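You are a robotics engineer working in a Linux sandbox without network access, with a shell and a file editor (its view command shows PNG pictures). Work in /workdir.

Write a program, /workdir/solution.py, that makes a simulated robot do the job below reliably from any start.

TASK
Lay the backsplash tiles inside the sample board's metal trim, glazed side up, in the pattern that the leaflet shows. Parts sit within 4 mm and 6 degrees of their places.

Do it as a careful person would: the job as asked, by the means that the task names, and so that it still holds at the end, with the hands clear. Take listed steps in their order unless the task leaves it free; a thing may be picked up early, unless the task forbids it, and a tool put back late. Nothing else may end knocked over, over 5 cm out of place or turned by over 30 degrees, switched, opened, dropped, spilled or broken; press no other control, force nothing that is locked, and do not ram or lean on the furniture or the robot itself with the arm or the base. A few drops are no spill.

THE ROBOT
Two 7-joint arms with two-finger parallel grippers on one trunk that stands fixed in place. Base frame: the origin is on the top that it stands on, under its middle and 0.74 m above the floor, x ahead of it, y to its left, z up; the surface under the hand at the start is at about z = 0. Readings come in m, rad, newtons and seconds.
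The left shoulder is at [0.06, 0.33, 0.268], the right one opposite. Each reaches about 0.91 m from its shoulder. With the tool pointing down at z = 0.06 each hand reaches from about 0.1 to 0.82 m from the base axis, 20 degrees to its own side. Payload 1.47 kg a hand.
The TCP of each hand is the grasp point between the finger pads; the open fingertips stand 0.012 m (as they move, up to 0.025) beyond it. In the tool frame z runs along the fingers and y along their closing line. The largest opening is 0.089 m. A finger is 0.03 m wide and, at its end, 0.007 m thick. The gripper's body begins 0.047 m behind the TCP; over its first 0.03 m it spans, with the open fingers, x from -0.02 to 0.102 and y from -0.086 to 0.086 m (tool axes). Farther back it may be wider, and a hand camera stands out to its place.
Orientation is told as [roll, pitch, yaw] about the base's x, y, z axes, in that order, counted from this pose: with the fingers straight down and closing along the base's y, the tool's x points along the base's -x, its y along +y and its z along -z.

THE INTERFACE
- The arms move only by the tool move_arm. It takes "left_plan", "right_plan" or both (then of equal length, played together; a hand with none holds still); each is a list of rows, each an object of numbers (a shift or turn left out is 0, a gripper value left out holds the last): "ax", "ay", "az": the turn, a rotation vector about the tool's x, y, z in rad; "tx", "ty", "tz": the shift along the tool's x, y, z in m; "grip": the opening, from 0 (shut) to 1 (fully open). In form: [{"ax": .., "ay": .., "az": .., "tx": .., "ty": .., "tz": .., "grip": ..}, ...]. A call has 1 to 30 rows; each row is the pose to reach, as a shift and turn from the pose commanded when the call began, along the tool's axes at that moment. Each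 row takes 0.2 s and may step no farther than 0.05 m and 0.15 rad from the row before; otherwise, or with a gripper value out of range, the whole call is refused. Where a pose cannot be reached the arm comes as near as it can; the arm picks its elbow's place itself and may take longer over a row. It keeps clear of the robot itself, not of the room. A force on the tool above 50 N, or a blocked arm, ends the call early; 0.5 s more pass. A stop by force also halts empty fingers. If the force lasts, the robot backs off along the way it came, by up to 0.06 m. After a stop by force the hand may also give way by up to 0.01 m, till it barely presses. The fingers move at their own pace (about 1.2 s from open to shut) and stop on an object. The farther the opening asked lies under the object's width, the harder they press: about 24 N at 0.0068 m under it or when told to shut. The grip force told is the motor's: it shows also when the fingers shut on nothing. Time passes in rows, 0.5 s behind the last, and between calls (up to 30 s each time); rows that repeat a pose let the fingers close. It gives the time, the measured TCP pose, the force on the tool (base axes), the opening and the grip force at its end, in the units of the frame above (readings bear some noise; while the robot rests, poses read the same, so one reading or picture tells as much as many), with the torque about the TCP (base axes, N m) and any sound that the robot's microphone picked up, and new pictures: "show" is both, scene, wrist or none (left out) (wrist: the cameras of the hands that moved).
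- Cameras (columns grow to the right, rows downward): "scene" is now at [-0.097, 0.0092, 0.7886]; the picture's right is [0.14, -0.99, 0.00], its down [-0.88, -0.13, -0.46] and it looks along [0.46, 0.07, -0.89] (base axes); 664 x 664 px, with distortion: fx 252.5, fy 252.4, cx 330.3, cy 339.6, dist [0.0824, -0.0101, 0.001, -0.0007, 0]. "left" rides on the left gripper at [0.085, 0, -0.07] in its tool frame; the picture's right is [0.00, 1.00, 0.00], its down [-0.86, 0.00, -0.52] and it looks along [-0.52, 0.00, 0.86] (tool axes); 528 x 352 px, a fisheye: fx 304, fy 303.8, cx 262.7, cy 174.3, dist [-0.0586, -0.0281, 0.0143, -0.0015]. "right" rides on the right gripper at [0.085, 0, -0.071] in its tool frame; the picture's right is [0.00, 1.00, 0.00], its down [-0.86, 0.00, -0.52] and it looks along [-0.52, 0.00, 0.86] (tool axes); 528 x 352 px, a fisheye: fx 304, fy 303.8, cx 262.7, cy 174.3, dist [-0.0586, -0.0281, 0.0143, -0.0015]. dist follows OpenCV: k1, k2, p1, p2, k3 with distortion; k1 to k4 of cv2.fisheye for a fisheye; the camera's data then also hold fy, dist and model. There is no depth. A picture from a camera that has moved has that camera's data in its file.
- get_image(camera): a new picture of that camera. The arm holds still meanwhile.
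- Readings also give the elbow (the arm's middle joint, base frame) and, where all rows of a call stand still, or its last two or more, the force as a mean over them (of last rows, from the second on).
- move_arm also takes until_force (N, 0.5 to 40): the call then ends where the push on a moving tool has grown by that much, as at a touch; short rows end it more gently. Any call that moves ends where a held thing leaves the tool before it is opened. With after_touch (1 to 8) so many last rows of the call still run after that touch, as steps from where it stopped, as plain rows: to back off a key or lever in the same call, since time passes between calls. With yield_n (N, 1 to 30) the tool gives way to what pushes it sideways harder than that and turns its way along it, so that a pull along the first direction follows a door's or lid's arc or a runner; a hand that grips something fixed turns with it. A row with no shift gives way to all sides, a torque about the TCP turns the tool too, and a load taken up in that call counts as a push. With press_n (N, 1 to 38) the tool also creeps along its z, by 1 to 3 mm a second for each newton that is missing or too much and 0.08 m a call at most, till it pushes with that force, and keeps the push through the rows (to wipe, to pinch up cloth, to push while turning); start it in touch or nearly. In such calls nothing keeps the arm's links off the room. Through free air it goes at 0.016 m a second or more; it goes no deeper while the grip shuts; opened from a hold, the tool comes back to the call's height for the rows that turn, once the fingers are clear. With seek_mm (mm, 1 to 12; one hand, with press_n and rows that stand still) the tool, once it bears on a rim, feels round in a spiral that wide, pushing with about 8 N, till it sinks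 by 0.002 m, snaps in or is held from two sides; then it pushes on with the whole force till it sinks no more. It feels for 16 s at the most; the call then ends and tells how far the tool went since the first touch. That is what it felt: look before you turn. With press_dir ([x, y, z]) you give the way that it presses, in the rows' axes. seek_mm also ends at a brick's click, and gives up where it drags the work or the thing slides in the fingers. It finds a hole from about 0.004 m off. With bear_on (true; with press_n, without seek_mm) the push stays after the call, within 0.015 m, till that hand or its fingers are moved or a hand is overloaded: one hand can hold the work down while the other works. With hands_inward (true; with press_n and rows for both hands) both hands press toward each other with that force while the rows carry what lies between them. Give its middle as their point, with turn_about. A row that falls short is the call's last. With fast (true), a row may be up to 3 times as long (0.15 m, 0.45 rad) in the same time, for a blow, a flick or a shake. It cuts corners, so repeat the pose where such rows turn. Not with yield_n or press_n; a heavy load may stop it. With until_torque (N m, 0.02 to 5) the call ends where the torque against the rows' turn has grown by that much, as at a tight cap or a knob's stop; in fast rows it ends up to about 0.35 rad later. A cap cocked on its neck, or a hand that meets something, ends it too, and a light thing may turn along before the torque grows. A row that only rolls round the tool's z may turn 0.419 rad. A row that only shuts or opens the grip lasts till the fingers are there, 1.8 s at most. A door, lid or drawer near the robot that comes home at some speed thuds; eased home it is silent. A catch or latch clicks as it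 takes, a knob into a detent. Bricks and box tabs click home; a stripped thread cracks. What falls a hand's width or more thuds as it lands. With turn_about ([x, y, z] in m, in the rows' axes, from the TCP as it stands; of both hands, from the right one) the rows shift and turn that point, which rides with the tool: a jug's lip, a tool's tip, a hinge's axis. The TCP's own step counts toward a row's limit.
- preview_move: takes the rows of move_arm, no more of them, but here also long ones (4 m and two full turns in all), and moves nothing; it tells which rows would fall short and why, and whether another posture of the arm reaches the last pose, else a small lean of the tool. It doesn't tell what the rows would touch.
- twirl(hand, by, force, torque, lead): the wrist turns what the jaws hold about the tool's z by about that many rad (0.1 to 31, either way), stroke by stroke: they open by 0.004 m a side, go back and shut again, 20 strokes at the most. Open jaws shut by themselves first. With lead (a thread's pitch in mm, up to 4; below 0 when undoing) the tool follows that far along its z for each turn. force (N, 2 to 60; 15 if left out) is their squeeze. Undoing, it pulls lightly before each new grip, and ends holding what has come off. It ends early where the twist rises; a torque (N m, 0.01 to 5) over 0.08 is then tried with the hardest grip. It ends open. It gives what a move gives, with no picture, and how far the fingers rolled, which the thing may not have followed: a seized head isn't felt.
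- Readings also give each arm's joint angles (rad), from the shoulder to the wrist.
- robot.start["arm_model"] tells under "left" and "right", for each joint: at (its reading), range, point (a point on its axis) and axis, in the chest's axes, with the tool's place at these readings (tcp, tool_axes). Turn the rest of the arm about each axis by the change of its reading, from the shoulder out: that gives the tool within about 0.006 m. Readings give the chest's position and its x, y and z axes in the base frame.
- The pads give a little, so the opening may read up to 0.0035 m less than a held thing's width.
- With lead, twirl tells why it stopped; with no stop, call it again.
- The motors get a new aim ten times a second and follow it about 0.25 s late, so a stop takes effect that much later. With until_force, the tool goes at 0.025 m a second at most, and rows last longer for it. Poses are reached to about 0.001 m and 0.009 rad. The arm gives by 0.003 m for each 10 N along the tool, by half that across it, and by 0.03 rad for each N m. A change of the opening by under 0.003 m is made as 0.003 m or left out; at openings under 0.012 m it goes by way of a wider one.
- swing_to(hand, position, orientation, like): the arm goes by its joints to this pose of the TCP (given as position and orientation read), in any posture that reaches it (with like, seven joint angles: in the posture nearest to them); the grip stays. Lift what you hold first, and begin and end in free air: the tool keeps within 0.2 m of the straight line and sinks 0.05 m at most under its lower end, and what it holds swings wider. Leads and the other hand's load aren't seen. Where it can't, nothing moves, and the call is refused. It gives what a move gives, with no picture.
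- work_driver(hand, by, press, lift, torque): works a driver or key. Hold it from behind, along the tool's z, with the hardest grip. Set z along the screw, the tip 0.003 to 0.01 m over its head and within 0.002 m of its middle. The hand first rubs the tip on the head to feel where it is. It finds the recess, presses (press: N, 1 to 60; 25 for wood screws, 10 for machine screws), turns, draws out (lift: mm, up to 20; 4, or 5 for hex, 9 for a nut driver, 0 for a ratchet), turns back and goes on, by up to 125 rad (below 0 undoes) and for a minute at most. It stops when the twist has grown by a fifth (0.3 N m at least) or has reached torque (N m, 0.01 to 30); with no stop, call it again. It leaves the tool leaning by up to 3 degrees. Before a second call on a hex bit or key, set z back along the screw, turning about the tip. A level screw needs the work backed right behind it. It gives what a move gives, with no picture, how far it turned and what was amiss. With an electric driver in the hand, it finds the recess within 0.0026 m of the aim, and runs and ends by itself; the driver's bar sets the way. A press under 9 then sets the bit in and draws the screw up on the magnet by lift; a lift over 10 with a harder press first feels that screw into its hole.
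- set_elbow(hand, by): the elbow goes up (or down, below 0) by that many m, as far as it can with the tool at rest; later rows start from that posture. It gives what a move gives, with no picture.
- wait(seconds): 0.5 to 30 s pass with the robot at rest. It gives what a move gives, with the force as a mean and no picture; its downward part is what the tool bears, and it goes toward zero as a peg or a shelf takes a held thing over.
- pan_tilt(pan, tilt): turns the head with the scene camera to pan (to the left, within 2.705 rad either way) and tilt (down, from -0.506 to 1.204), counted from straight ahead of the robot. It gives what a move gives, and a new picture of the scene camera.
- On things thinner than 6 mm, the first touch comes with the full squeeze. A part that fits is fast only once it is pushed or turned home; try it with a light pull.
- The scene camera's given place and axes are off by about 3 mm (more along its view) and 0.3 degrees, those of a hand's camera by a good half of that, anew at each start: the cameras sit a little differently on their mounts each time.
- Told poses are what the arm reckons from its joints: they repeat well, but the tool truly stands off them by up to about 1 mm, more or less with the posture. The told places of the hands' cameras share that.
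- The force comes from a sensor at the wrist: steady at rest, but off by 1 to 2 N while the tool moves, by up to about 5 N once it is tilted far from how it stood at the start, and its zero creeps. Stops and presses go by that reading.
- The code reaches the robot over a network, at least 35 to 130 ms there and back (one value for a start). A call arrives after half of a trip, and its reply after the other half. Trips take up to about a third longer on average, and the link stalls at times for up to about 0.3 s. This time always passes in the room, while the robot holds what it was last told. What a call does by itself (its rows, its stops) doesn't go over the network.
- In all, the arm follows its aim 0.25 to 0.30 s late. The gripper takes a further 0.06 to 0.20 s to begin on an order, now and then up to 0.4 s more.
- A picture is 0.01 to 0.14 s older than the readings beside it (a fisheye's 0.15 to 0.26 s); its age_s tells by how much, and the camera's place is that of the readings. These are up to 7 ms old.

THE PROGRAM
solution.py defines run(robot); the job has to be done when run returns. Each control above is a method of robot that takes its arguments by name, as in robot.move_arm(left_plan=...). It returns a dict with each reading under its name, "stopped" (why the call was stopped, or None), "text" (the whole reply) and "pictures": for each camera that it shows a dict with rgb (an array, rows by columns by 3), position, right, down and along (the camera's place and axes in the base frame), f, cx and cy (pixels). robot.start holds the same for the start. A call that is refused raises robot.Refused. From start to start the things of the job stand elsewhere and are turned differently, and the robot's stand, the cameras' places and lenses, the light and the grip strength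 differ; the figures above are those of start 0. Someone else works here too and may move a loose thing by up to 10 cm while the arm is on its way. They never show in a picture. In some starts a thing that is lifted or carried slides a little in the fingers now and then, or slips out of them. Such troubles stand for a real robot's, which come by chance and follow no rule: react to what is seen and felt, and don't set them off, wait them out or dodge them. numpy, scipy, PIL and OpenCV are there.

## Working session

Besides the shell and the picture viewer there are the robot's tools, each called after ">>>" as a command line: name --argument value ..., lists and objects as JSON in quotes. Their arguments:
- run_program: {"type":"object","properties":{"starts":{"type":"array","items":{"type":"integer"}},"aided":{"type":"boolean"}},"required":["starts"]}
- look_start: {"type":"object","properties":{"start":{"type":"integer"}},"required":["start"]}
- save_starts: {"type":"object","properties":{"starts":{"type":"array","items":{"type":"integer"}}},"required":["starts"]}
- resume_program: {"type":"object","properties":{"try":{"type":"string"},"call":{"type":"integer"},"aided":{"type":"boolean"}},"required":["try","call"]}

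Start 0 reads:
time_s: 0.0
left_position: [0.4188, 0.3901, 0.3335]
left_orientation: [0.0, 0.0, -0.002]
left_wrist_force: [0.0, 0.0, 0.0]
left_wrist_torque: [0.0, 0.0, 0.0]
left_grip_width: 0.0887
left_grasp_force: 0.1
left_joint angles: [-0.627, -0.424, 0.367, 2.121, 0.15, 1.421, 2.829]
left_elbow: [0.01, 0.2699, 0.5551]
right_position: [0.4623, -0.017, 0.289]
right_orientation: [0.0, 0.0, 0.0]
right_wrist_force: [0.0, 0.0, 0.0]
right_wrist_torque: [0.0, 0.0, 0.0]
right_grip_width: 0.0887
right_grasp_force: 0.0
right_joint angles: [0.506, 0.106, 0.164, 1.738, -0.017, 1.297, -2.468]
right_elbow: [0.1279, -0.2819, 0.5539]
chest position: [-0.0001, 0.0, 0.268]
chest axes: [[1.0, 0.0, 0.0], [0.0, 1.0, 0.0], [0.0, 0.0, 1.0]]
head pan, tilt: [0.145, 1.093]
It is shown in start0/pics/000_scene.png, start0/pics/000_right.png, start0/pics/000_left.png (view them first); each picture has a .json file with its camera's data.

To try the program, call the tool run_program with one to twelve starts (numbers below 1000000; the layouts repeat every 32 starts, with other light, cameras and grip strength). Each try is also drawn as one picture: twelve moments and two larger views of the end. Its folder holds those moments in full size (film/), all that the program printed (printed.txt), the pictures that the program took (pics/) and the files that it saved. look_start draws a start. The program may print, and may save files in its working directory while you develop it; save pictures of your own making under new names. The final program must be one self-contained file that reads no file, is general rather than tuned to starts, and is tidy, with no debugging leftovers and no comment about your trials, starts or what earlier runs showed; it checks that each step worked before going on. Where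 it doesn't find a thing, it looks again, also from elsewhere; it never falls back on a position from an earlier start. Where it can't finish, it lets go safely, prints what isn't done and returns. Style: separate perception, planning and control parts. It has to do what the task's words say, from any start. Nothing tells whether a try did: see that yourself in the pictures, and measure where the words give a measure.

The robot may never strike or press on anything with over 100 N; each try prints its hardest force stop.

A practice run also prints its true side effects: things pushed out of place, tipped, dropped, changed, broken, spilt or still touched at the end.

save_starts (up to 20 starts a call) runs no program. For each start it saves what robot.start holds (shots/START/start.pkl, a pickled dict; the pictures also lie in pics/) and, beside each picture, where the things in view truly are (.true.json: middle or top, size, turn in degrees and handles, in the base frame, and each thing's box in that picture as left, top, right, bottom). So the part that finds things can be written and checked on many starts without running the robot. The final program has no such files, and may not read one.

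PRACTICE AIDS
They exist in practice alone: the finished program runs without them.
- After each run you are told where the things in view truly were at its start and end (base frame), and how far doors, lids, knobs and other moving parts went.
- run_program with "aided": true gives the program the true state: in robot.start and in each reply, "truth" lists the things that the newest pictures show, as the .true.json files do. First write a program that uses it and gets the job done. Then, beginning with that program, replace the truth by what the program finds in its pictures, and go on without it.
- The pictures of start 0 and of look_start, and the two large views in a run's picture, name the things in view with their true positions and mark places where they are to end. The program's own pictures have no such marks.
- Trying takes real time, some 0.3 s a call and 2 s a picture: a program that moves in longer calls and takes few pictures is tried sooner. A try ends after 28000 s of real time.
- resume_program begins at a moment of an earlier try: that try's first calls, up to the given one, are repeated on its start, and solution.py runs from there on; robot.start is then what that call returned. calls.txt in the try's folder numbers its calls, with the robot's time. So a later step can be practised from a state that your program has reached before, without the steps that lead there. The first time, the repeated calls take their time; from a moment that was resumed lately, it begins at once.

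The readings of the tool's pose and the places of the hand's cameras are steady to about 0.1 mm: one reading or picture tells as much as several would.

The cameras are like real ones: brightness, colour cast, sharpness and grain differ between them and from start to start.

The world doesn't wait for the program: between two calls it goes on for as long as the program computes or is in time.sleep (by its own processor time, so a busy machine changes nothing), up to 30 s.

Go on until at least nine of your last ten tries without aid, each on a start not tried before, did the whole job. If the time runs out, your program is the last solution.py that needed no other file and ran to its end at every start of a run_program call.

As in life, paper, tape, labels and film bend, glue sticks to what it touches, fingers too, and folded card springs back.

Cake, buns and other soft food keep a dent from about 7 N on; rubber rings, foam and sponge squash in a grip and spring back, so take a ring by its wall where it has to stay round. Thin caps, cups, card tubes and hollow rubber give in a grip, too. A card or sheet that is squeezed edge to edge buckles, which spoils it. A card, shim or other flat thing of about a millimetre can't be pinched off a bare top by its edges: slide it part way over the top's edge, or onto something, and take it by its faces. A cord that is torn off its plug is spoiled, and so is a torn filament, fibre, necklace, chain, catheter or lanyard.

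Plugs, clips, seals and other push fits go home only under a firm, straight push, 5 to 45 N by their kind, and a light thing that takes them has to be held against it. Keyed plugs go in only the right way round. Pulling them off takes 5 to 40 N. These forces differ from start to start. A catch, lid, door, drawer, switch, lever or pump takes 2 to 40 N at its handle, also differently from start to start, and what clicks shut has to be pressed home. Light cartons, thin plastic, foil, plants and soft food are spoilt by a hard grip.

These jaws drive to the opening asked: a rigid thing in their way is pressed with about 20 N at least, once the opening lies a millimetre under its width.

```bash
cd /workdir && ls -laR . | head -50 && cat start0/pics/*.json; nproc; free -g; python3 -c "import cv2, scipy, numpy; print(cv2.__version__, scipy.__version__, numpy.__version__)"
```

```text
.:
total 16
drwxr-xr-x  4 agent agent 4096 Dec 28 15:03 .
drwxr-xr-x 22 root  root  4096 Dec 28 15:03 ..
drwxr-xr-x  2 agent agent 4096 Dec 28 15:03 pics
drwxr-xr-x  3 agent agent 4096 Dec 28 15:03 start0

./pics:
total 8
drwxr-xr-x 2 agent agent 4096 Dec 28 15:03 .
drwxr-xr-x 4 agent agent 4096 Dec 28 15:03 ..

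./start0:
total 12
drwxr-xr-x 3 agent agent 4096 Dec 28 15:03 .
drwxr-xr-x 4 agent agent 4096 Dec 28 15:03 ..
drwxr-xr-x 2 agent agent 4096 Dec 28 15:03 pics

./start0/pics:
total 1144
drwxr-xr-x 2 agent agent   4096 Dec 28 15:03 .
drwxr-xr-x 3 agent agent   4096 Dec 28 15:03 ..
-rw-r--r-- 1 agent agent    270 Jan  1  1970 000_left.json
-rw-r--r-- 1 agent agent 282662 Jan  1  1970 000_left.png
-rw-r--r-- 1 agent agent    271 Jan  1  1970 000_right.json
-rw-r--r-- 1 agent agent 278588 Jan  1  1970 000_right.png
-rw-r--r-- 1 agent agent    276 Jan  1  1970 000_scene.json
-rw-r--r-- 1 agent agent 580632 Jan  1  1970 000_scene.png
{"position": [0.334, 0.39, 0.4039], "right": [0.0007, 1.0, 0.0012], "down": [0.8559, -0.0012, 0.5172], "along": [0.5172, 0.0007, -0.8559], "f": 304.0, "cx": 262.7, "cy": 174.3, "fy": 303.8, "dist": [-0.0586, -0.0281, 0.0143, -0.0015], "model": "fisheye", "age_s": 0.215}{"position": [0.377, -0.0163, 0.36], "right": [-0.0006, 1.0, 0.0007], "down": [0.8561, 0.0002, 0.5166], "along": [0.5166, 0.0009, -0.8561], "f": 304.0, "cx": 262.7, "cy": 174.3, "fy": 303.8, "dist": [-0.0586, -0.0281, 0.0143, -0.0015], "model": "fisheye", "age_s": 0.241}{"position": [-0.097, 0.0092, 0.7886], "right": [0.1445, -0.9895, 0.0], "down": [-0.8784, -0.1283, -0.4605], "along": [0.4557, 0.0665, -0.8877], "f": 252.5, "cx": 330.3, "cy": 339.6, "fy": 252.4, "dist": [0.0824, -0.0101, 0.001, -0.0007, 0], "model": "radial", "age_s": 0.034}2
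               total        used        free      shared  buff/cache   available
Mem:               3           0           3           0           0           3
Swap:              0           0           0
4.12.0 1.16.1 2.3.5
```

View /workdir/start0/pics/000_scene.png

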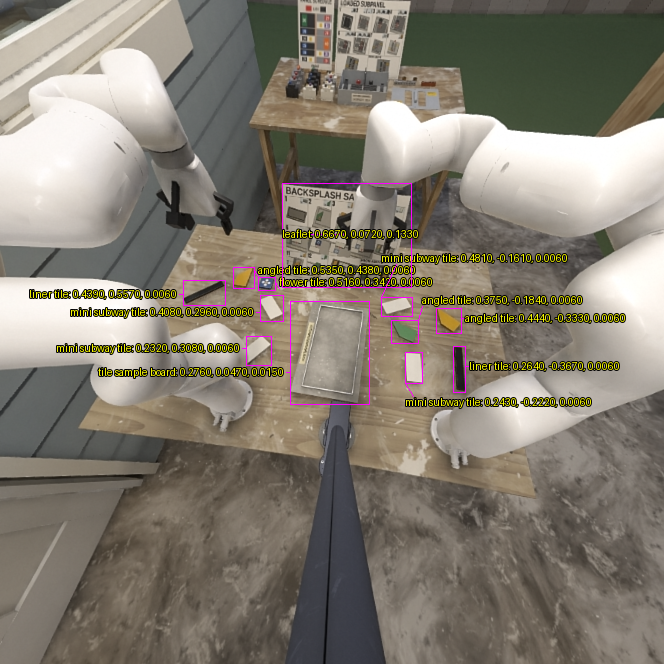

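View /workdir/start0/pics/000_right.png

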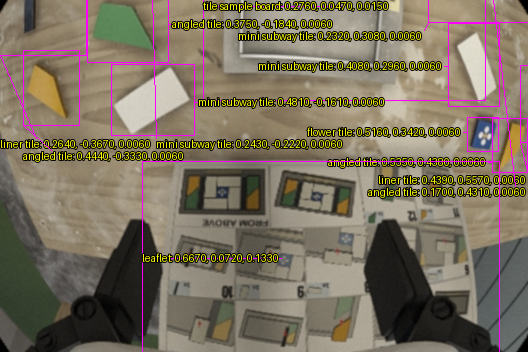

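View /workdir/start0/pics/000_left.png

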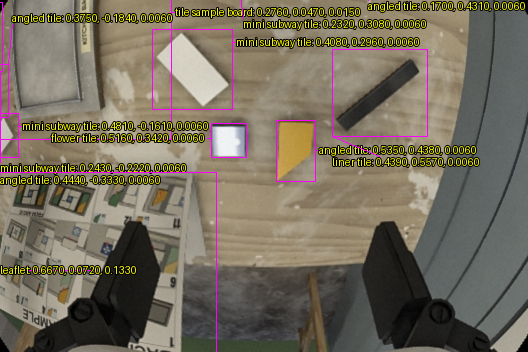

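>>> save_starts --starts '[0,1,2,3,4,5,6,7,8,9,10,11,12,13,14,15]'

```text
shots/0: start.pkl, pics/000_scene.true.json, pics/000_right.true.json, pics/000_left.true.json
shots/1: start.pkl, pics/000_scene.true.json, pics/000_right.true.json, pics/000_left.true.json
shots/2: start.pkl, pics/000_scene.true.json, pics/000_right.true.json, pics/000_left.true.json
shots/3: start.pkl, pics/000_scene.true.json, pics/000_right.true.json, pics/000_left.true.json
shots/4: start.pkl, pics/000_scene.true.json, pics/000_right.true.json, pics/000_left.true.json
shots/5: start.pkl, pics/000_scene.true.json, pics/000_right.true.json, pics/000_left.true.json
shots/6: start.pkl, pics/000_scene.true.json, pics/000_right.true.json, pics/000_left.true.json
shots/7: start.pkl, pics/000_scene.true.json, pics/000_right.true.json, pics/000_left.true.json
shots/8: start.pkl, pics/000_scene.true.json, pics/000_right.true.json, pics/000_left.true.json
shots/9: start.pkl, pics/000_scene.true.json, pics/000_right.true.json, pics/000_left.true.json
shots/10: start.pkl, pics/000_scene.true.json, pics/000_right.true.json, pics/000_left.true.json
shots/11: start.pkl, pics/000_scene.true.json, pics/000_right.true.json, pics/000_left.true.json
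shots/12: start.pkl, pics/000_scene.true.json, pics/000_right.true.json, pics/000_left.true.json
shots/13: start.pkl, pics/000_scene.true.json, pics/000_right.true.json, pics/000_left.true.json
shots/14: start.pkl, pics/000_scene.true.json, pics/000_right.true.json, pics/000_left.true.json
shots/15: start.pkl, pics/000_scene.true.json, pics/000_right.true.json, pics/000_left.true.json
```

>>> look_start --start 1

```text
time_s: 0.0
left_position: [0.3414, 0.1918, 0.3422]
left_orientation: [0.0, 0.0, 0.002]
left_wrist_force: [0.0, 0.0, 0.0]
left_wrist_torque: [0.0, 0.0, 0.0]
left_grip_width: 0.0888
left_grasp_force: 0.0
left_joint angles: [0.911, -0.599, -0.323, 2.218, -0.18, 1.497, -2.487]
left_elbow: [-0.0031, 0.4382, 0.5379]
right_position: [0.3496, -0.1757, 0.3259]
right_orientation: [0.002, 0.0, 0.0]
right_wrist_force: [0.0, 0.0, 0.0]
right_wrist_torque: [0.0, 0.0, 0.0]
right_grip_width: 0.0888
right_grasp_force: 0.1
right_joint angles: [1.066, -0.579, -0.429, 2.232, -0.23, 1.449, -2.412]
right_elbow: [0.0211, -0.4459, 0.5391]
chest position: [-0.0001, 0.0001, 0.268]
chest axes: [[1.0, 0.0, 0.0], [0.0, 1.0, 0.0], [0.0, 0.0, 1.0]]
head pan, tilt: [-0.073, 1.037]
pictures: runs/002_start1/pics/000_scene.png, runs/002_start1/pics/000_right.png, runs/002_start1/pics/000_left.png
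```

```bash
cd /workdir && ls shots/0 shots/0/pics runs runs/*; cat shots/0/pics/000_scene.true.json; python3 -c "
import pickle
d=pickle.load(open('shots/0/start.pkl','rb'))
for k,v in d.items():
    if k=='pictures':
        for c,p in v.items(): print(c,{a:(b if a!='rgb' else b.shape) for a,b in p.items()})
    else: print(k,':',v)
"
```

```text
runs:
002_start1

runs/002_start1:
pics

shots/0:
pics
start.pkl

shots/0/pics:
000_left.json
000_left.png
000_left.true.json
000_right.json
000_right.png
000_right.true.json
000_scene.json
000_scene.png
000_scene.true.json
{"time_s": 0.0, "things": [{"name": "tile sample board", "centre": [0.276, 0.047, 0.015], "size": [0.35, 0.21, 0.029], "yaw": 178.0, "tilt": 0, "foot_top_z": [0.0, 0.029], "box": [290, 301, 369, 404]}, {"name": "angled tile", "centre": [0.375, -0.184, 0.006], "size": [0.049, 0.098, 0.012], "yaw": -20.0, "tilt": 0, "foot_top_z": [0.0, 0.012], "box": [391, 320, 418, 343]}, {"name": "angled tile", "centre": [0.535, 0.438, 0.006], "size": [0.049, 0.098, 0.012], "yaw": -91.0, "tilt": 0, "foot_top_z": [0.0, 0.012], "box": [233, 267, 254, 288]}, {"name": "liner tile", "centre": [0.264, -0.367, 0.006], "size": [0.024, 0.149, 0.012], "yaw": -92.0, "tilt": 0, "foot_top_z": [0.0, 0.012], "box": [453, 346, 465, 392]}, {"name": "mini subway tile", "centre": [0.232, 0.308, 0.006], "size": [0.049, 0.099, 0.012], "yaw": -126.0, "tilt": 0, "foot_top_z": [0.0, 0.012], "box": [246, 336, 271, 365]}, {"name": "mini subway tile", "centre": [0.243, -0.222, 0.006], "size": [0.049, 0.099, 0.012], "yaw": -87.0, "tilt": 0, "foot_top_z": [0.0, 0.012], "box": [405, 352, 422, 383]}, {"name": "flower tile", "centre": [0.516, 0.342, 0.006], "size": [0.049, 0.049, 0.012], "yaw": -92.0, "tilt": 0, "foot_top_z": [0.0, 0.012], "box": [258,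 277, 275, 290]}, {"name": "mini subway tile", "centre": [0.408, 0.296, 0.006], "size": [0.049, 0.099, 0.012], "yaw": 129.0, "tilt": 0, "foot_top_z": [0.0, 0.012], "box": [260, 295, 283, 321]}, {"name": "mini subway tile", "centre": [0.481, -0.161, 0.006], "size": [0.049, 0.099, 0.012], "yaw": 26.0, "tilt": 0, "foot_top_z": [0.0, 0.012], "box": [381, 297, 412, 316]}, {"name": "liner tile", "centre": [0.439, 0.557, 0.006], "size": [0.024, 0.149, 0.012], "yaw": -136.0, "tilt": 0, "foot_top_z": [0.0, 0.012], "box": [183, 280, 225, 305]}, {"name": "angled tile", "centre": [0.444, -0.333, 0.006], "size": [0.049, 0.098, 0.012], "yaw": -36.0, "tilt": 0, "foot_top_z": [0.0, 0.012], "box": [436, 308, 461, 333]}, {"name": "angled tile", "centre": [0.17, 0.431, 0.006], "size": [0.049, 0.098, 0.012], "yaw": -72.0, "tilt": 0, "foot_top_z": [0.0, 0.012]}, {"name": "leaflet", "centre": [0.667, 0.072, 0.133], "size": [0.42, 0.193, 0.265], "yaw": -90.0, "tilt": 0, "foot_top_z": [0.0, 0.265], "box": [282, 183, 411, 287]}]}stopped : None
text : time_s: 0.0
left_position: [0.4188, 0.3901, 0.3335]
left_orientation: [0.0, 0.0, -0.002]
left_wrist_force: [0.0, 0.0, 0.0]
left_wrist_torque: [0.0, 0.0, 0.0]
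left_grip_width: 0.0887
left_grasp_force: 0.1
left_joint angles: [-0.627, -0.424, 0.367, 2.121, 0.15, 1.421, 2.829]
left_elbow: [0.01, 0.2699, 0.5551]
right_position: [0.4623, -0.017, 0.289]
right_orientation: [0.0, 0.0, 0.0]
right_wrist_force: [0.0, 0.0, 0.0]
right_wrist_torque: [0.0, 0.0, 0.0]
right_grip_width: 0.0887
right_grasp_force: 0.0
right_joint angles: [0.506, 0.106, 0.164, 1.738, -0.017, 1.297, -2.468]
right_elbow: [0.1279, -0.2819, 0.5539]
chest position: [-0.0001, 0.0, 0.268]
chest axes: [[1.0, 0.0, 0.0], [0.0, 1.0, 0.0], [0.0, 0.0, 1.0]]
head pan, tilt: [0.145, 1.093]
time_s : 0.0
left_position : [0.4188, 0.3901, 0.3335]
left_orientation : [0.0, 0.0, -0.002]
left_wrist_force : [0.0, 0.0, 0.0]
left_wrist_torque : [0.0, 0.0, 0.0]
left_grip_width : 0.0887
left_grasp_force : 0.1
left_joint angles : [-0.627, -0.424, 0.367, 2.121, 0.15, 1.421, 2.829]
left_elbow : [0.01, 0.2699, 0.5551]
right_position : [0.4623, -0.017, 0.289]
right_orientation : [0.0, 0.0, 0.0]
right_wrist_force : [0.0, 0.0, 0.0]
right_wrist_torque : [0.0, 0.0, 0.0]
right_grip_width : 0.0887
right_grasp_force : 0.0
right_joint angles : [0.506, 0.106, 0.164, 1.738, -0.017, 1.297, -2.468]
right_elbow : [0.1279, -0.2819, 0.5539]
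chest position : [-0.0001, 0.0, 0.268]
chest axes : [[1.0, 0.0, 0.0], [0.0, 1.0, 0.0], [0.0, 0.0, 1.0]]
head pan, tilt : [0.145, 1.093]
scene {'position': array([-0.097 ,  0.0092,  0.7886]), 'right': array([ 0.1445, -0.9895,  0.    ]), 'down': array([-0.8784, -0.1283, -0.4605]), 'along': array([ 0.4557,  0.0665, -0.8877]), 'f': 252.5, 'cx': 330.3, 'cy': 339.6, 'fy': 252.4, 'dist': array([ 0.0824, -0.0101,  0.001 , -0.0007,  0.    ]), 'model': 'radial', 'age_s': 0.034, 'rgb': (664, 664, 3)}
right {'position': array([ 0.377 , -0.0163,  0.36  ]), 'right': array([-6.e-04,  1.e+00,  7.e-04]), 'down': array([8.561e-01, 2.000e-04, 5.166e-01]), 'along': array([ 0.5166,  0.0009, -0.8561]), 'f': 304.0, 'cx': 262.7, 'cy': 174.3, 'fy': 303.8, 'dist': array([-0.0586, -0.0281,  0.0143, -0.0015]), 'model': 'fisheye', 'age_s': 0.241, 'rgb': (352, 528, 3)}
left {'position': array([0.334 , 0.39  , 0.4039]), 'right': array([7.0e-04, 1.0e+00, 1.2e-03]), 'down': array([ 0.8559, -0.0012,  0.5172]), 'along': array([ 5.172e-01,  7.000e-04, -8.559e-01]), 'f': 304.0, 'cx': 262.7, 'cy': 174.3, 'fy': 303.8, 'dist': array([-0.0586, -0.0281,  0.0143, -0.0015]), 'model': 'fisheye', 'age_s': 0.215, 'rgb': (352, 528, 3)}
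arm_model : {'left': {'at': [-0.62588, -0.42394, 0.366, 2.1204, 0.14957, 1.4207, 2.82866], 'range': [[-3.05433, 3.05433], [-2.02458, 2.05949], [-3.05433, 3.05433], [-0.05236, 3.15905], [-3.05433, 3.05433], [-1.65806, 3.10669], [-3.05433, 3.05433]], 'point': [[0.06, 0.33, 0.0], [0.06, 0.33, 0.0], [-0.0377, 0.2594, 0.2671], [0.0096, 0.2704, 0.2873], [0.3463, 0.3669, 0.3121], [0.3463, 0.3669, 0.3121], [0.4187, 0.3902, 0.2152]], 'axis': [[0.0, 0.0, -1.0], [-0.5858, 0.8105, 0.0], [0.3333, 0.2409, -0.9115], [-0.2825, 0.9479, 0.1472], [-0.9411, -0.3036, 0.1487], [-0.307, 0.9517, -0.0002], [-0.0008, -0.0001, 1.0]], 'slides': [False, False, False, False, False, False, False], 'tcp': [0.4188, 0.3902, 0.0654], 'tool_axes': [[-1.0, 0.0009, -0.0008], [0.0009, 1.0, 0.0001], [0.0008, 0.0001, -1.0]]}, 'right': {'at': [0.50667, 0.10681, 0.16389, 1.73887, -0.01815, 1.29713, -2.46755], 'range': [[-3.05433, 3.05433], [-2.02458, 2.05949], [-3.05433, 3.05433], [-0.05236, 3.15905], [-3.05433, 3.05433], [-1.65806, 3.10669], [-3.05433, 3.05433]], 'point': [[0.06, -0.33, 0.0], [0.06, -0.33, 0.0], [0.0873, -0.3148, 0.2914], [0.1282, -0.2824, 0.2858], [0.403, -0.0645, 0.2679], [0.403, -0.0645, 0.2679], [0.4624, -0.017, 0.1709]], 'axis': [[0.0, 0.0, 1.0], [-0.4852, 0.8744, 0.0], [0.0932, 0.0517, 0.9943], [-0.6205, 0.784, 0.0174], [0.752, 0.6012, -0.2701], [-0.6245, 0.781, -0.0001], [0.0001, 0.0, -1.0]], 'slides': [False, False, False, False, False, False, False], 'tcp': [0.4624, -0.017, 0.0211], 'tool_axes': [[-1.0, -0.0004, -0.0001], [-0.0004, 1.0, 0.0], [0.0001, 0.0, -1.0]]}}
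```

View /workdir/runs/002_start1/pics/000_scene.png

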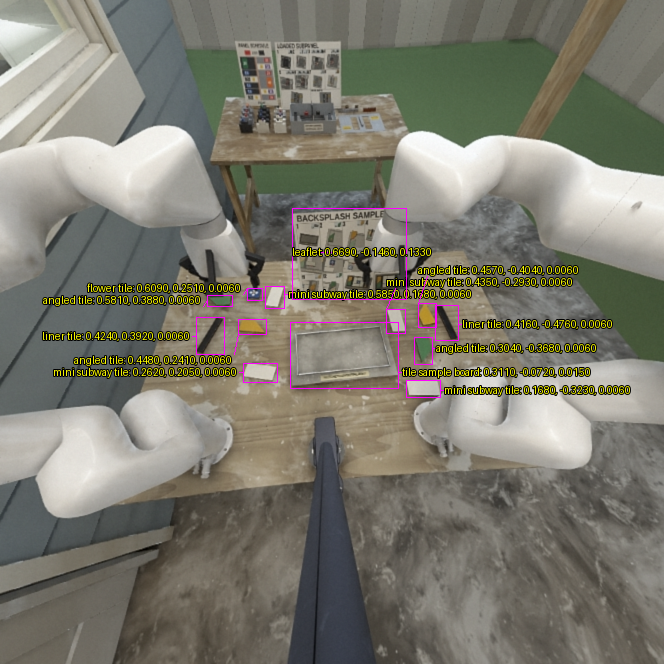

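```bash
cd /workdir && python3 -c "
import json,glob
for s in range(16):
    th={}
    for c in ['scene','left','right']:
        for t in json.load(open(f'shots/{s}/pics/000_{c}.true.json'))['things']:
            th[(t['name'],tuple(t['centre']))]=t
    print('start',s,len(th))
    for k,t in sorted(th.items()):
        print('   ',t['name'],t['centre'],t['size'],t['yaw'],t['tilt'],t['foot_top_z'], [x for x in t if x not in ('name','centre','size','yaw','tilt','foot_top_z','box')])
" | head -150
python3 -c "
from PIL import Image
ims=[Image.open(f'/workdir/shots/{s}/pics/000_scene.png').crop((100,150,560,500)) for s in range(16)]
W=Image.new('RGB',(460*4,350*4))
for i,m in enumerate(ims): W.paste(m,((i%4)*460,(i//4)*350))
W.save('/workdir/pics/all16.png')
"
```

```text
start 0 13
    angled tile [0.17, 0.431, 0.006] [0.049, 0.098, 0.012] -72.0 0 [0.0, 0.012] []
    angled tile [0.375, -0.184, 0.006] [0.049, 0.098, 0.012] -20.0 0 [0.0, 0.012] []
    angled tile [0.444, -0.333, 0.006] [0.049, 0.098, 0.012] -36.0 0 [0.0, 0.012] []
    angled tile [0.535, 0.438, 0.006] [0.049, 0.098, 0.012] -91.0 0 [0.0, 0.012] []
    flower tile [0.516, 0.342, 0.006] [0.049, 0.049, 0.012] -92.0 0 [0.0, 0.012] []
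    leaflet [0.667, 0.072, 0.133] [0.42, 0.193, 0.265] -90.0 0 [0.0, 0.265] []
    liner tile [0.264, -0.367, 0.006] [0.024, 0.149, 0.012] -92.0 0 [0.0, 0.012] []
    liner tile [0.439, 0.557, 0.006] [0.024, 0.149, 0.012] -136.0 0 [0.0, 0.012] []
    mini subway tile [0.232, 0.308, 0.006] [0.049, 0.099, 0.012] -126.0 0 [0.0, 0.012] []
    mini subway tile [0.243, -0.222, 0.006] [0.049, 0.099, 0.012] -87.0 0 [0.0, 0.012] []
    mini subway tile [0.408, 0.296, 0.006] [0.049, 0.099, 0.012] 129.0 0 [0.0, 0.012] []
    mini subway tile [0.481, -0.161, 0.006] [0.049, 0.099, 0.012] 26.0 0 [0.0, 0.012] []
    tile sample board [0.276, 0.047, 0.015] [0.35, 0.21, 0.029] 178.0 0 [0.0, 0.029] []
start 1 13
    angled tile [0.304, -0.368, 0.006] [0.049, 0.098, 0.012] 89.0 0 [0.0, 0.012] []
    angled tile [0.448, 0.241, 0.006] [0.049, 0.098, 0.012] 170.0 0 [0.0, 0.012] []
    angled tile [0.457, -0.404, 0.006] [0.049, 0.098, 0.012] -81.0 0 [0.0, 0.012] []
    angled tile [0.581, 0.388, 0.006] [0.049, 0.098, 0.012] -3.0 0 [0.0, 0.012] []
    flower tile [0.609, 0.251, 0.006] [0.049, 0.049, 0.012] 173.0 0 [0.0, 0.012] []
    leaflet [0.669, -0.146, 0.133] [0.42, 0.193, 0.265] -89.0 0 [0.0, 0.265] []
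    liner tile [0.416, -0.476, 0.006] [0.024, 0.149, 0.012] 95.0 0 [0.0, 0.012] []
    liner tile [0.424, 0.392, 0.006] [0.024, 0.149, 0.012] -109.0 0 [0.0, 0.012] []
    mini subway tile [0.168, -0.323, 0.006] [0.049, 0.099, 0.012] 176.0 0 [0.0, 0.012] []
    mini subway tile [0.262, 0.205, 0.006] [0.049, 0.099, 0.012] -14.0 0 [0.0, 0.012] []
    mini subway tile [0.435, -0.293, 0.006] [0.049, 0.099, 0.012] -89.0 0 [0.0, 0.012] []
    mini subway tile [0.585, 0.168, 0.006] [0.049, 0.099, 0.012] 77.0 0 [0.0, 0.012] []
    tile sample board [0.311, -0.072, 0.015] [0.35, 0.21, 0.029] -88.0 0 [0.0, 0.029] []
start 2 13
    angled tile [0.153, 0.494, 0.006] [0.049, 0.098, 0.012] -26.0 0 [0.0, 0.012] []
    angled tile [0.254, -0.185, 0.006] [0.049, 0.098, 0.012] -61.0 0 [0.0, 0.012] []
    angled tile [0.472, 0.446, 0.006] [0.049, 0.098, 0.012] -103.0 0 [0.0, 0.012] []
    angled tile [0.566, -0.225, 0.006] [0.049, 0.098, 0.012] -64.0 0 [0.0, 0.012] []
    flower tile [0.524, 0.054, 0.006] [0.049, 0.049, 0.012] 126.0 0 [0.0, 0.012] []
    leaflet [0.681, 0.07, 0.133] [0.42, 0.193, 0.265] -89.0 0 [0.0, 0.265] []
    liner tile [0.441, -0.348, 0.006] [0.024, 0.149, 0.012] 33.0 0 [0.0, 0.012] []
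    liner tile [0.478, 0.572, 0.006] [0.024, 0.149, 0.012] -60.0 0 [0.0, 0.012] []
    mini subway tile [0.261, -0.347, 0.006] [0.049, 0.099, 0.012] 23.0 0 [0.0, 0.012] []
    mini subway tile [0.325, 0.378, 0.006] [0.049, 0.099, 0.012] -110.0 0 [0.0, 0.012] []
    mini subway tile [0.423, -0.122, 0.006] [0.049, 0.099, 0.012] 87.0 0 [0.0, 0.012] []
    mini subway tile [0.484, 0.355, 0.006] [0.049, 0.099, 0.012] -97.0 0 [0.0, 0.012] []
    tile sample board [0.324, 0.109, 0.015] [0.35, 0.21, 0.029] -94.0 0 [0.0, 0.029] []
start 3 13
    angled tile [0.112, -0.175, 0.006] [0.049, 0.098, 0.012] -53.0 0 [0.0, 0.012] []
    angled tile [0.215, 0.266, 0.006] [0.049, 0.098, 0.012] -5.0 0 [0.0, 0.012] []
    angled tile [0.407, 0.278, 0.006] [0.049, 0.098, 0.012] 149.0 0 [0.0, 0.012] []
    angled tile [0.489, -0.273, 0.006] [0.049, 0.098, 0.012] 179.0 0 [0.0, 0.012] []
    flower tile [0.518, 0.01, 0.006] [0.049, 0.049, 0.012] 6.0 0 [0.0, 0.012] []
    leaflet [0.679, -0.02, 0.133] [0.42, 0.193, 0.265] -90.0 0 [0.0, 0.265] []
    liner tile [0.359, -0.381, 0.006] [0.024, 0.149, 0.012] 87.0 0 [0.0, 0.012] []
    liner tile [0.368, 0.425, 0.006] [0.024, 0.149, 0.012] 35.0 0 [0.0, 0.012] []
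    mini subway tile [0.356, -0.301, 0.006] [0.049, 0.099, 0.012] -78.0 0 [0.0, 0.012] []
    mini subway tile [0.357, -0.222, 0.006] [0.049, 0.099, 0.012] 95.0 0 [0.0, 0.012] []
    mini subway tile [0.491, 0.516, 0.006] [0.049, 0.099, 0.012] 50.0 0 [0.0, 0.012] []
    mini subway tile [0.516, 0.184, 0.006] [0.049, 0.099, 0.012] -29.0 0 [0.0, 0.012] []
    tile sample board [0.349, 0.0, 0.015] [0.35, 0.21, 0.029] -90.0 0 [0.0, 0.029] []
start 4 13
    angled tile [0.313, -0.257, 0.006] [0.049, 0.098, 0.012] -89.0 0 [0.0, 0.012] []
    angled tile [0.342, 0.135, 0.006] [0.049, 0.098, 0.012] 143.0 0 [0.0, 0.012] []
    angled tile [0.485, -0.326, 0.006] [0.049, 0.098, 0.012] 94.0 0 [0.0, 0.012] []
    angled tile [0.502, 0.476, 0.006] [0.049, 0.098, 0.012] -159.0 0 [0.0, 0.012] []
    flower tile [0.501, 0.115, 0.006] [0.049, 0.049, 0.012] 112.0 0 [0.0, 0.012] []
    leaflet [0.669, -0.043, 0.133] [0.42, 0.193, 0.265] -93.0 0 [0.0, 0.265] []
    liner tile [0.185, 0.253, 0.006] [0.024, 0.149, 0.012] 57.0 0 [0.0, 0.012] []
    liner tile [0.407, -0.465, 0.006] [0.024, 0.149, 0.012] 48.0 0 [0.0, 0.012] []
    mini subway tile [0.227, -0.339, 0.006] [0.049, 0.099, 0.012] 67.0 0 [0.0, 0.012] []
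    mini subway tile [0.363, 0.276, 0.006] [0.049, 0.099, 0.012] -121.0 0 [0.0, 0.012] []
    mini subway tile [0.473, -0.239, 0.006] [0.049, 0.099, 0.012] -98.0 0 [0.0, 0.012] []
    mini subway tile [0.594, 0.293, 0.006] [0.049, 0.099, 0.012] 136.0 0 [0.0, 0.012] []
    tile sample board [0.352, -0.064, 0.015] [0.35, 0.21, 0.029] 172.0 0 [0.0, 0.029] []
start 5 13
    angled tile [0.3, 0.416, 0.006] [0.049, 0.098, 0.012] -91.0 0 [0.0, 0.012] []
    angled tile [0.332, -0.238, 0.006] [0.049, 0.098, 0.012] 178.0 0 [0.0, 0.012] []
    angled tile [0.449, 0.4, 0.006] [0.049, 0.098, 0.012] -87.0 0 [0.0, 0.012] []
    angled tile [0.556, -0.235, 0.006] [0.049, 0.098, 0.012] -125.0 0 [0.0, 0.012] []
    flower tile [0.557, 0.318, 0.006] [0.049, 0.049, 0.012] 132.0 0 [0.0, 0.012] []
    leaflet [0.638, 0.049, 0.133] [0.42, 0.193, 0.265] -88.0 0 [0.0, 0.265] []
    liner tile [0.293, -0.368, 0.006] [0.024, 0.149, 0.012] -50.0 0 [0.0, 0.012] []
    liner tile [0.411, 0.502, 0.006] [0.024, 0.149, 0.012] 78.0 0 [0.0, 0.012] []
    mini subway tile [0.261, 0.291, 0.006] [0.049, 0.099, 0.012] -66.0 0 [0.0, 0.012] []
    mini subway tile [0.431, -0.2, 0.006] [0.049, 0.099, 0.012] -90.0 0 [0.0, 0.012] []
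    mini subway tile [0.434, 0.293, 0.006] [0.049, 0.099, 0.012] -85.0 0 [0.0, 0.012] []
    mini subway tile [0.544, -0.417, 0.006] [0.049, 0.099, 0.012] 52.0 0 [0.0, 0.012] []
    tile sample board [0.299, 0.046, 0.015] [0.35, 0.21, 0.029] 27.0 0 [0.0, 0.029] []
start 6 13
    angled tile [0.146, 0.48, 0.006] [0.049, 0.098, 0.012] -130.0 0 [0.0, 0.012] []
    angled tile [0.275, -0.155, 0.006] [0.049, 0.098, 0.012] 154.0 0 [0.0, 0.012] []
    angled tile [0.601, 0.38, 0.006] [0.049, 0.098, 0.012] -67.0 0 [0.0, 0.012] []
    angled tile [0.627, -0.241, 0.006] [0.049, 0.098, 0.012] -76.0 0 [0.0, 0.012] []
    flower tile [0.494, 0.136, 0.006] [0.049, 0.049, 0.012] -100.0 0 [0.0, 0.012] []
    leaflet [0.675, 0.031, 0.133] [0.42, 0.193, 0.265] -91.0 0 [0.0, 0.265] []
    liner tile [0.408, 0.569, 0.006] [0.024, 0.149, 0.012] 149.0 0 [0.0, 0.012] []
    liner tile [0.419, -0.385, 0.006] [0.024, 0.149, 0.012] 114.0 0 [0.0, 0.012] []
    mini subway tile [0.22, 0.345, 0.006] [0.049, 0.099, 0.012] -91.0 0 [0.0, 0.012] []
    mini subway tile [0.326, -0.27, 0.006] [0.049, 0.099, 0.012] 73.0 0 [0.0, 0.012] []
    mini subway tile [0.477, 0.245, 0.006] [0.049, 0.099, 0.012] -81.0 0 [0.0, 0.012] []
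    mini subway tile [0.492, -0.112, 0.006] [0.049, 0.099, 0.012] -86.0 0 [0.0, 0.012] []
    tile sample board [0.279, 0.124, 0.015] [0.35, 0.21, 0.029] 91.0 0 [0.0, 0.029] []
start 7 13
    angled tile [0.243, 0.262, 0.006] [0.049, 0.098, 0.012] -83.0 0 [0.0, 0.012] []
    angled tile [0.257, -0.251, 0.006] [0.049, 0.098, 0.012] 136.0 0 [0.0, 0.012] []
    angled tile [0.497, -0.332, 0.006] [0.049, 0.098, 0.012] 150.0 0 [0.0, 0.012] []
    angled tile [0.532, 0.37, 0.006] [0.049, 0.098, 0.012] -108.0 0 [0.0, 0.012] []
    flower tile [0.507, 0.107, 0.006] [0.049, 0.049, 0.012] 139.0 0 [0.0, 0.012] []
    leaflet [0.679, -0.055, 0.133] [0.42, 0.193, 0.265] -89.0 0 [0.0, 0.265] []
    liner tile [0.389, 0.527, 0.006] [0.024, 0.149, 0.012] -114.0 0 [0.0, 0.012] []
    liner tile [0.455, -0.51, 0.006] [0.024, 0.149, 0.012] -160.0 0 [0.0, 0.012] []
    mini subway tile [0.371, -0.28, 0.006] [0.049, 0.099, 0.012] -157.0 0 [0.0, 0.012] []
    mini subway tile [0.373, 0.304, 0.006] [0.049, 0.099, 0.012] 95.0 0 [0.0, 0.012] []
    mini subway tile [0.51, 0.228, 0.006] [0.049, 0.099, 0.012] -173.0 0 [0.0, 0.012] []
    mini subway tile [0.514, -0.073, 0.006] [0.049, 0.099, 0.012] 22.0 0 [0.0, 0.012] []
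    tile sample board [0.324, 0.003, 0.015] [0.35, 0.21, 0.029] -94.0 0 [0.0, 0.029] []
start 8 13
    angled tile [0.222, 0.28, 0.006] [0.049, 0.098, 0.012] 124.0 0 [0.0, 0.012] []
    angled tile [0.32, -0.328, 0.006] [0.049, 0.098, 0.012] 127.0 0 [0.0, 0.012] []
    angled tile [0.503, 0.414, 0.006] [0.049, 0.098, 0.012] 36.0 0 [0.0, 0.012] []
    angled tile [0.52, -0.431, 0.006] [0.049, 0.098, 0.012] -77.0 0 [0.0, 0.012] []
    flower tile [0.296, 0.135, 0.006] [0.049, 0.049, 0.012] -37.0 0 [0.0, 0.012] []
    leaflet [0.679, -0.12, 0.133] [0.42, 0.193, 0.265] -90.0 0 [0.0, 0.265] []
    liner tile [0.425, -0.551, 0.006] [0.024, 0.149, 0.012] 82.0 0 [0.0, 0.012] []
    liner tile [0.577, 0.284, 0.006] [0.024, 0.149, 0.012] 105.0 0 [0.0, 0.012] []
    mini subway tile [0.165, -0.45, 0.006] [0.049, 0.099, 0.012] -143.0 0 [0.0, 0.012] []
    mini subway tile [0.474, 0.162, 0.006] [0.049, 0.099, 0.012] -4.0 0 [0.0, 0.012] []
    mini subway tile [0.503, -0.321, 0.006] [0.049, 0.099, 0.012] 80.0 0 [0.0, 0.012] []
    mini subway tile [0.595, 0.163, 0.006] [0.049, 0.099, 0.012] -82.0 0 [0.0, 0.012] []
    tile sample board [0.297, -0.046, 0.015] [0.35, 0.21, 0.029] -179.0 0 [0.0, 0.029] []
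start 9 13
    angled tile [0.064, 0.121, 0.006] [0.049, 0.098, 0.012] 156.0 0 [0.0, 0.012] []
    angled tile [0.166, -0.185, 0.006] [0.049, 0.098, 0.012] 126.0 0 [0.0, 0.012] []
    angled tile [0.243, 0.334, 0.006] [0.049, 0.098, 0.012] -53.0 0 [0.0, 0.012] []
    angled tile [0.555, -0.354, 0.006] [0.049, 0.098, 0.012] -132.0 0 [0.0, 0.012] []
    flower tile [0.52, 0.038, 0.006] [0.049, 0.049, 0.012] -115.0 0 [0.0, 0.012] []
    leaflet [0.665, -0.046, 0.133] [0.42, 0.193, 0.265] -90.0 0 [0.0, 0.265] []
    liner tile [0.417, 0.457, 0.006] [0.024, 0.149, 0.012] -111.0 0 [0.0, 0.012] []
    liner tile [0.457, -0.347, 0.006] [0.024, 0.149, 0.012] -2.0 0 [0.0, 0.012] []
    mini subway tile [0.228, -0.348, 0.006] [0.049, 0.099, 0.012] -84.0 0 [0.0, 0.012] []
    mini subway tile [0.411, 0.242, 0.006] [0.049, 0.099, 0.012] 80.0 0 [0.0, 0.012] []
    mini subway tile [0.421, -0.22, 0.006] [0.049, 0.099, 0.012] -85.0 0 [0.0, 0.012] []
    mini subway tile [0.609, 0.287, 0.006] [0.049, 0.099, 0.012] 100.0 0 [0.0, 0.012] []
    tile sample board [0.349, 0.0, 0.015] [0.35, 0.21, 0.029] -90.0 0 [0.0, 0.029] []
start 10 13
    angled tile [0.132, -0.041, 0.006] [0.049, 0.098, 0.012] -96.0 0 [0.0, 0.012] []
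    angled tile [0.334, 0.438, 0.006] [0.049, 0.098, 0.012] -73.0 0 [0.0, 0.012] []
    angled tile [0.362, 0.629, 0.006] [0.049, 0.098, 0.012] -94.0 0 [0.0, 0.012] []
    angled tile [0.621, -0.27, 0.006] [0.049, 0.098, 0.012] 33.0 0 [0.0, 0.012] []
    flower tile [0.534, 0.079, 0.006] [0.049, 0.049, 0.012] -68.0 0 [0.0, 0.012] []
    leaflet [0.679, 0.08, 0.133] [0.42, 0.193, 0.265] -90.0 0 [0.0, 0.265] []
    liner tile [0.318, -0.342, 0.006] [0.024, 0.149, 0.012] -56.0 0 [0.0, 0.012] []
    liner tile [0.528, 0.464, 0.006] [0.024, 0.149, 0.012] 49.0 0 [0.0, 0.012] []
    mini subway tile [0.157, -0.225, 0.006] [0.049, 0.099, 0.012] 22.0 0 [0.0, 0.012] []Exception ignored on flushing sys.stdout:
BrokenPipeError: [Errno 32] Broken pipe
```

View /workdir/pics/all16.png

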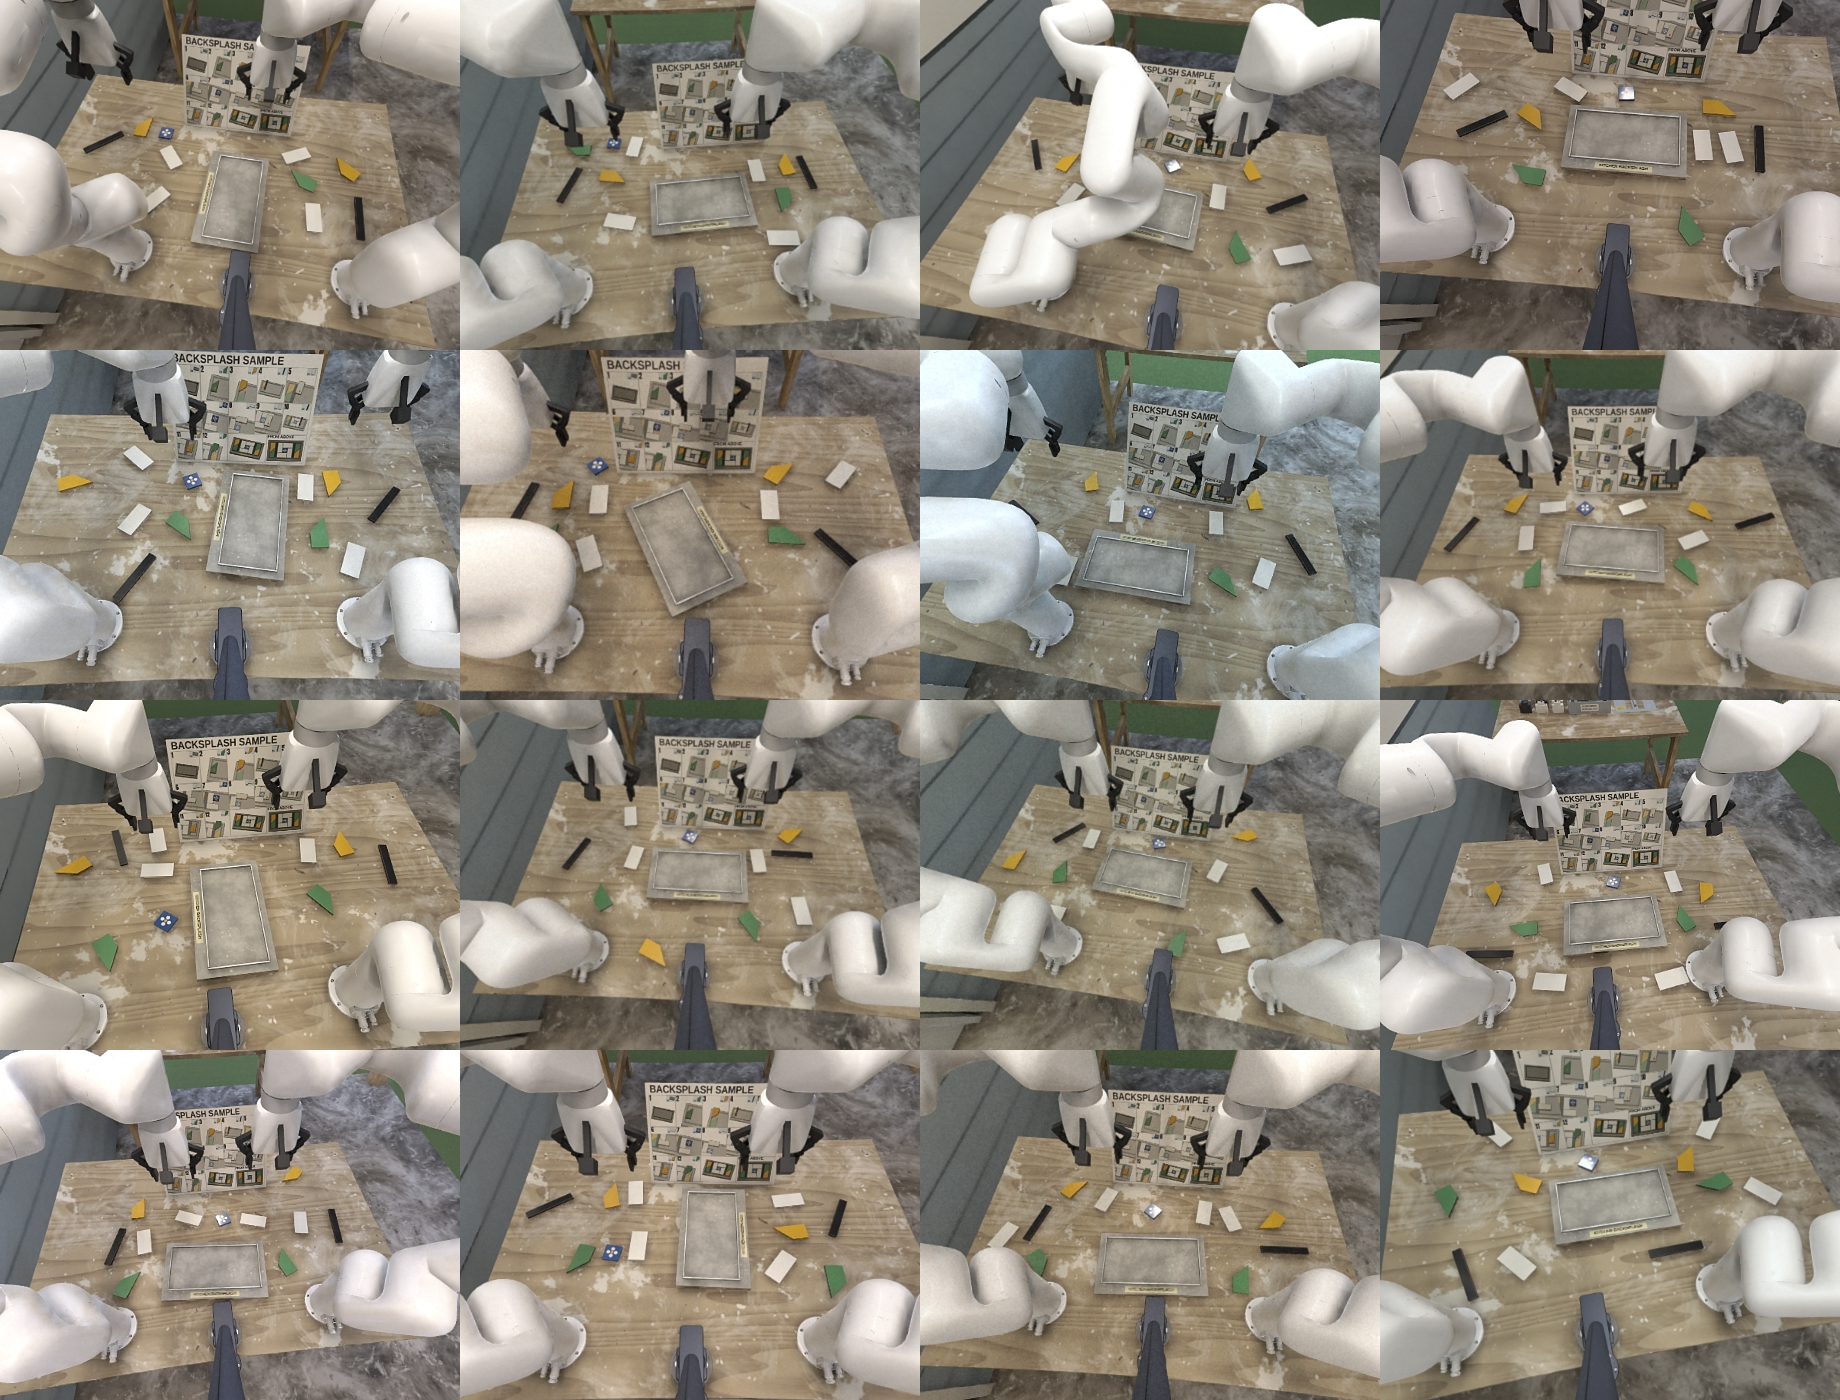

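```bash
cd /workdir && mkdir -p dev && cat > solution.py <<'EOF'
import numpy as np
from scipy.spatial.transform import Rotation as Rot
R0=np.diag([-1.,1.,-1.])
def pose(r,h):
    return np.array(r[h+'_position']), Rot.from_euler('xyz',r[h+'_orientation']).as_matrix()@R0
def go(robot,r,h,p,R,show='none'):
    while True:
        p0,Ra=pose(r,h)
        d=Ra.T@(np.array(p)-p0); w=Rot.from_matrix(Ra.T@R).as_rotvec()
        n=int(max(np.linalg.norm(d)/0.04,np.linalg.norm(w)/0.13))+1
        m=min(n,30)
        rows=[dict(zip(('tx','ty','tz','ax','ay','az'),map(float,np.r_[d,w]*(i+1)/n))) for i in range(m)]
        r=robot.move_arm(**{h+'_plan':rows})
        if m==n: break
    print(r['text'])
    return r
def E(r,p,y): return Rot.from_euler('xyz',[r,p,y]).as_matrix()@R0
def run(robot):
    r=robot.start
    print([a for a in dir(robot) if not a.startswith('_')])
    r=go(robot,r,'left',[0.3,0.55,0.35],E(0,0,0))
    for (x,y,z,pit) in [(0.45,0.07,0.2,-0.5),(0.52,-0.03,0.10,-0.4),(0.52,0.07,0.10,-0.4),(0.52,0.17,0.10,-0.4),(0.56,0.17,0.18,-0.4),(0.56,0.07,0.18,-0.4),(0.56,-0.03,0.18,-0.4),(0.59,-0.03,0.25,-0.4),(0.59,0.07,0.25,-0.4),(0.59,0.17,0.25,-0.4)]:
        r=go(robot,r,'right',[x,y,z],E(0,pit,0))
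        q=robot.get_image(camera='right')
    print(q.keys(), q['text'])
    for (x,y,z,pit) in [(0.33,0.05,0.25,0.5),(0.40,0.05,0.1,0.3),(0.25,0.05,0.1,0.3),(0.4,0.1,0.06,0.0)]:
        r=go(robot,r,'right',[x,y,z],E(0,pit,0))
        q=robot.get_image(camera='right')
    r=go(robot,r,'right',[0.3,-0.55,0.35],E(0,0,0))
    q=robot.pan_tilt(pan=0.0,tilt=1.0)
    print(q['text'])
EOF
```

```text
(no output)
```

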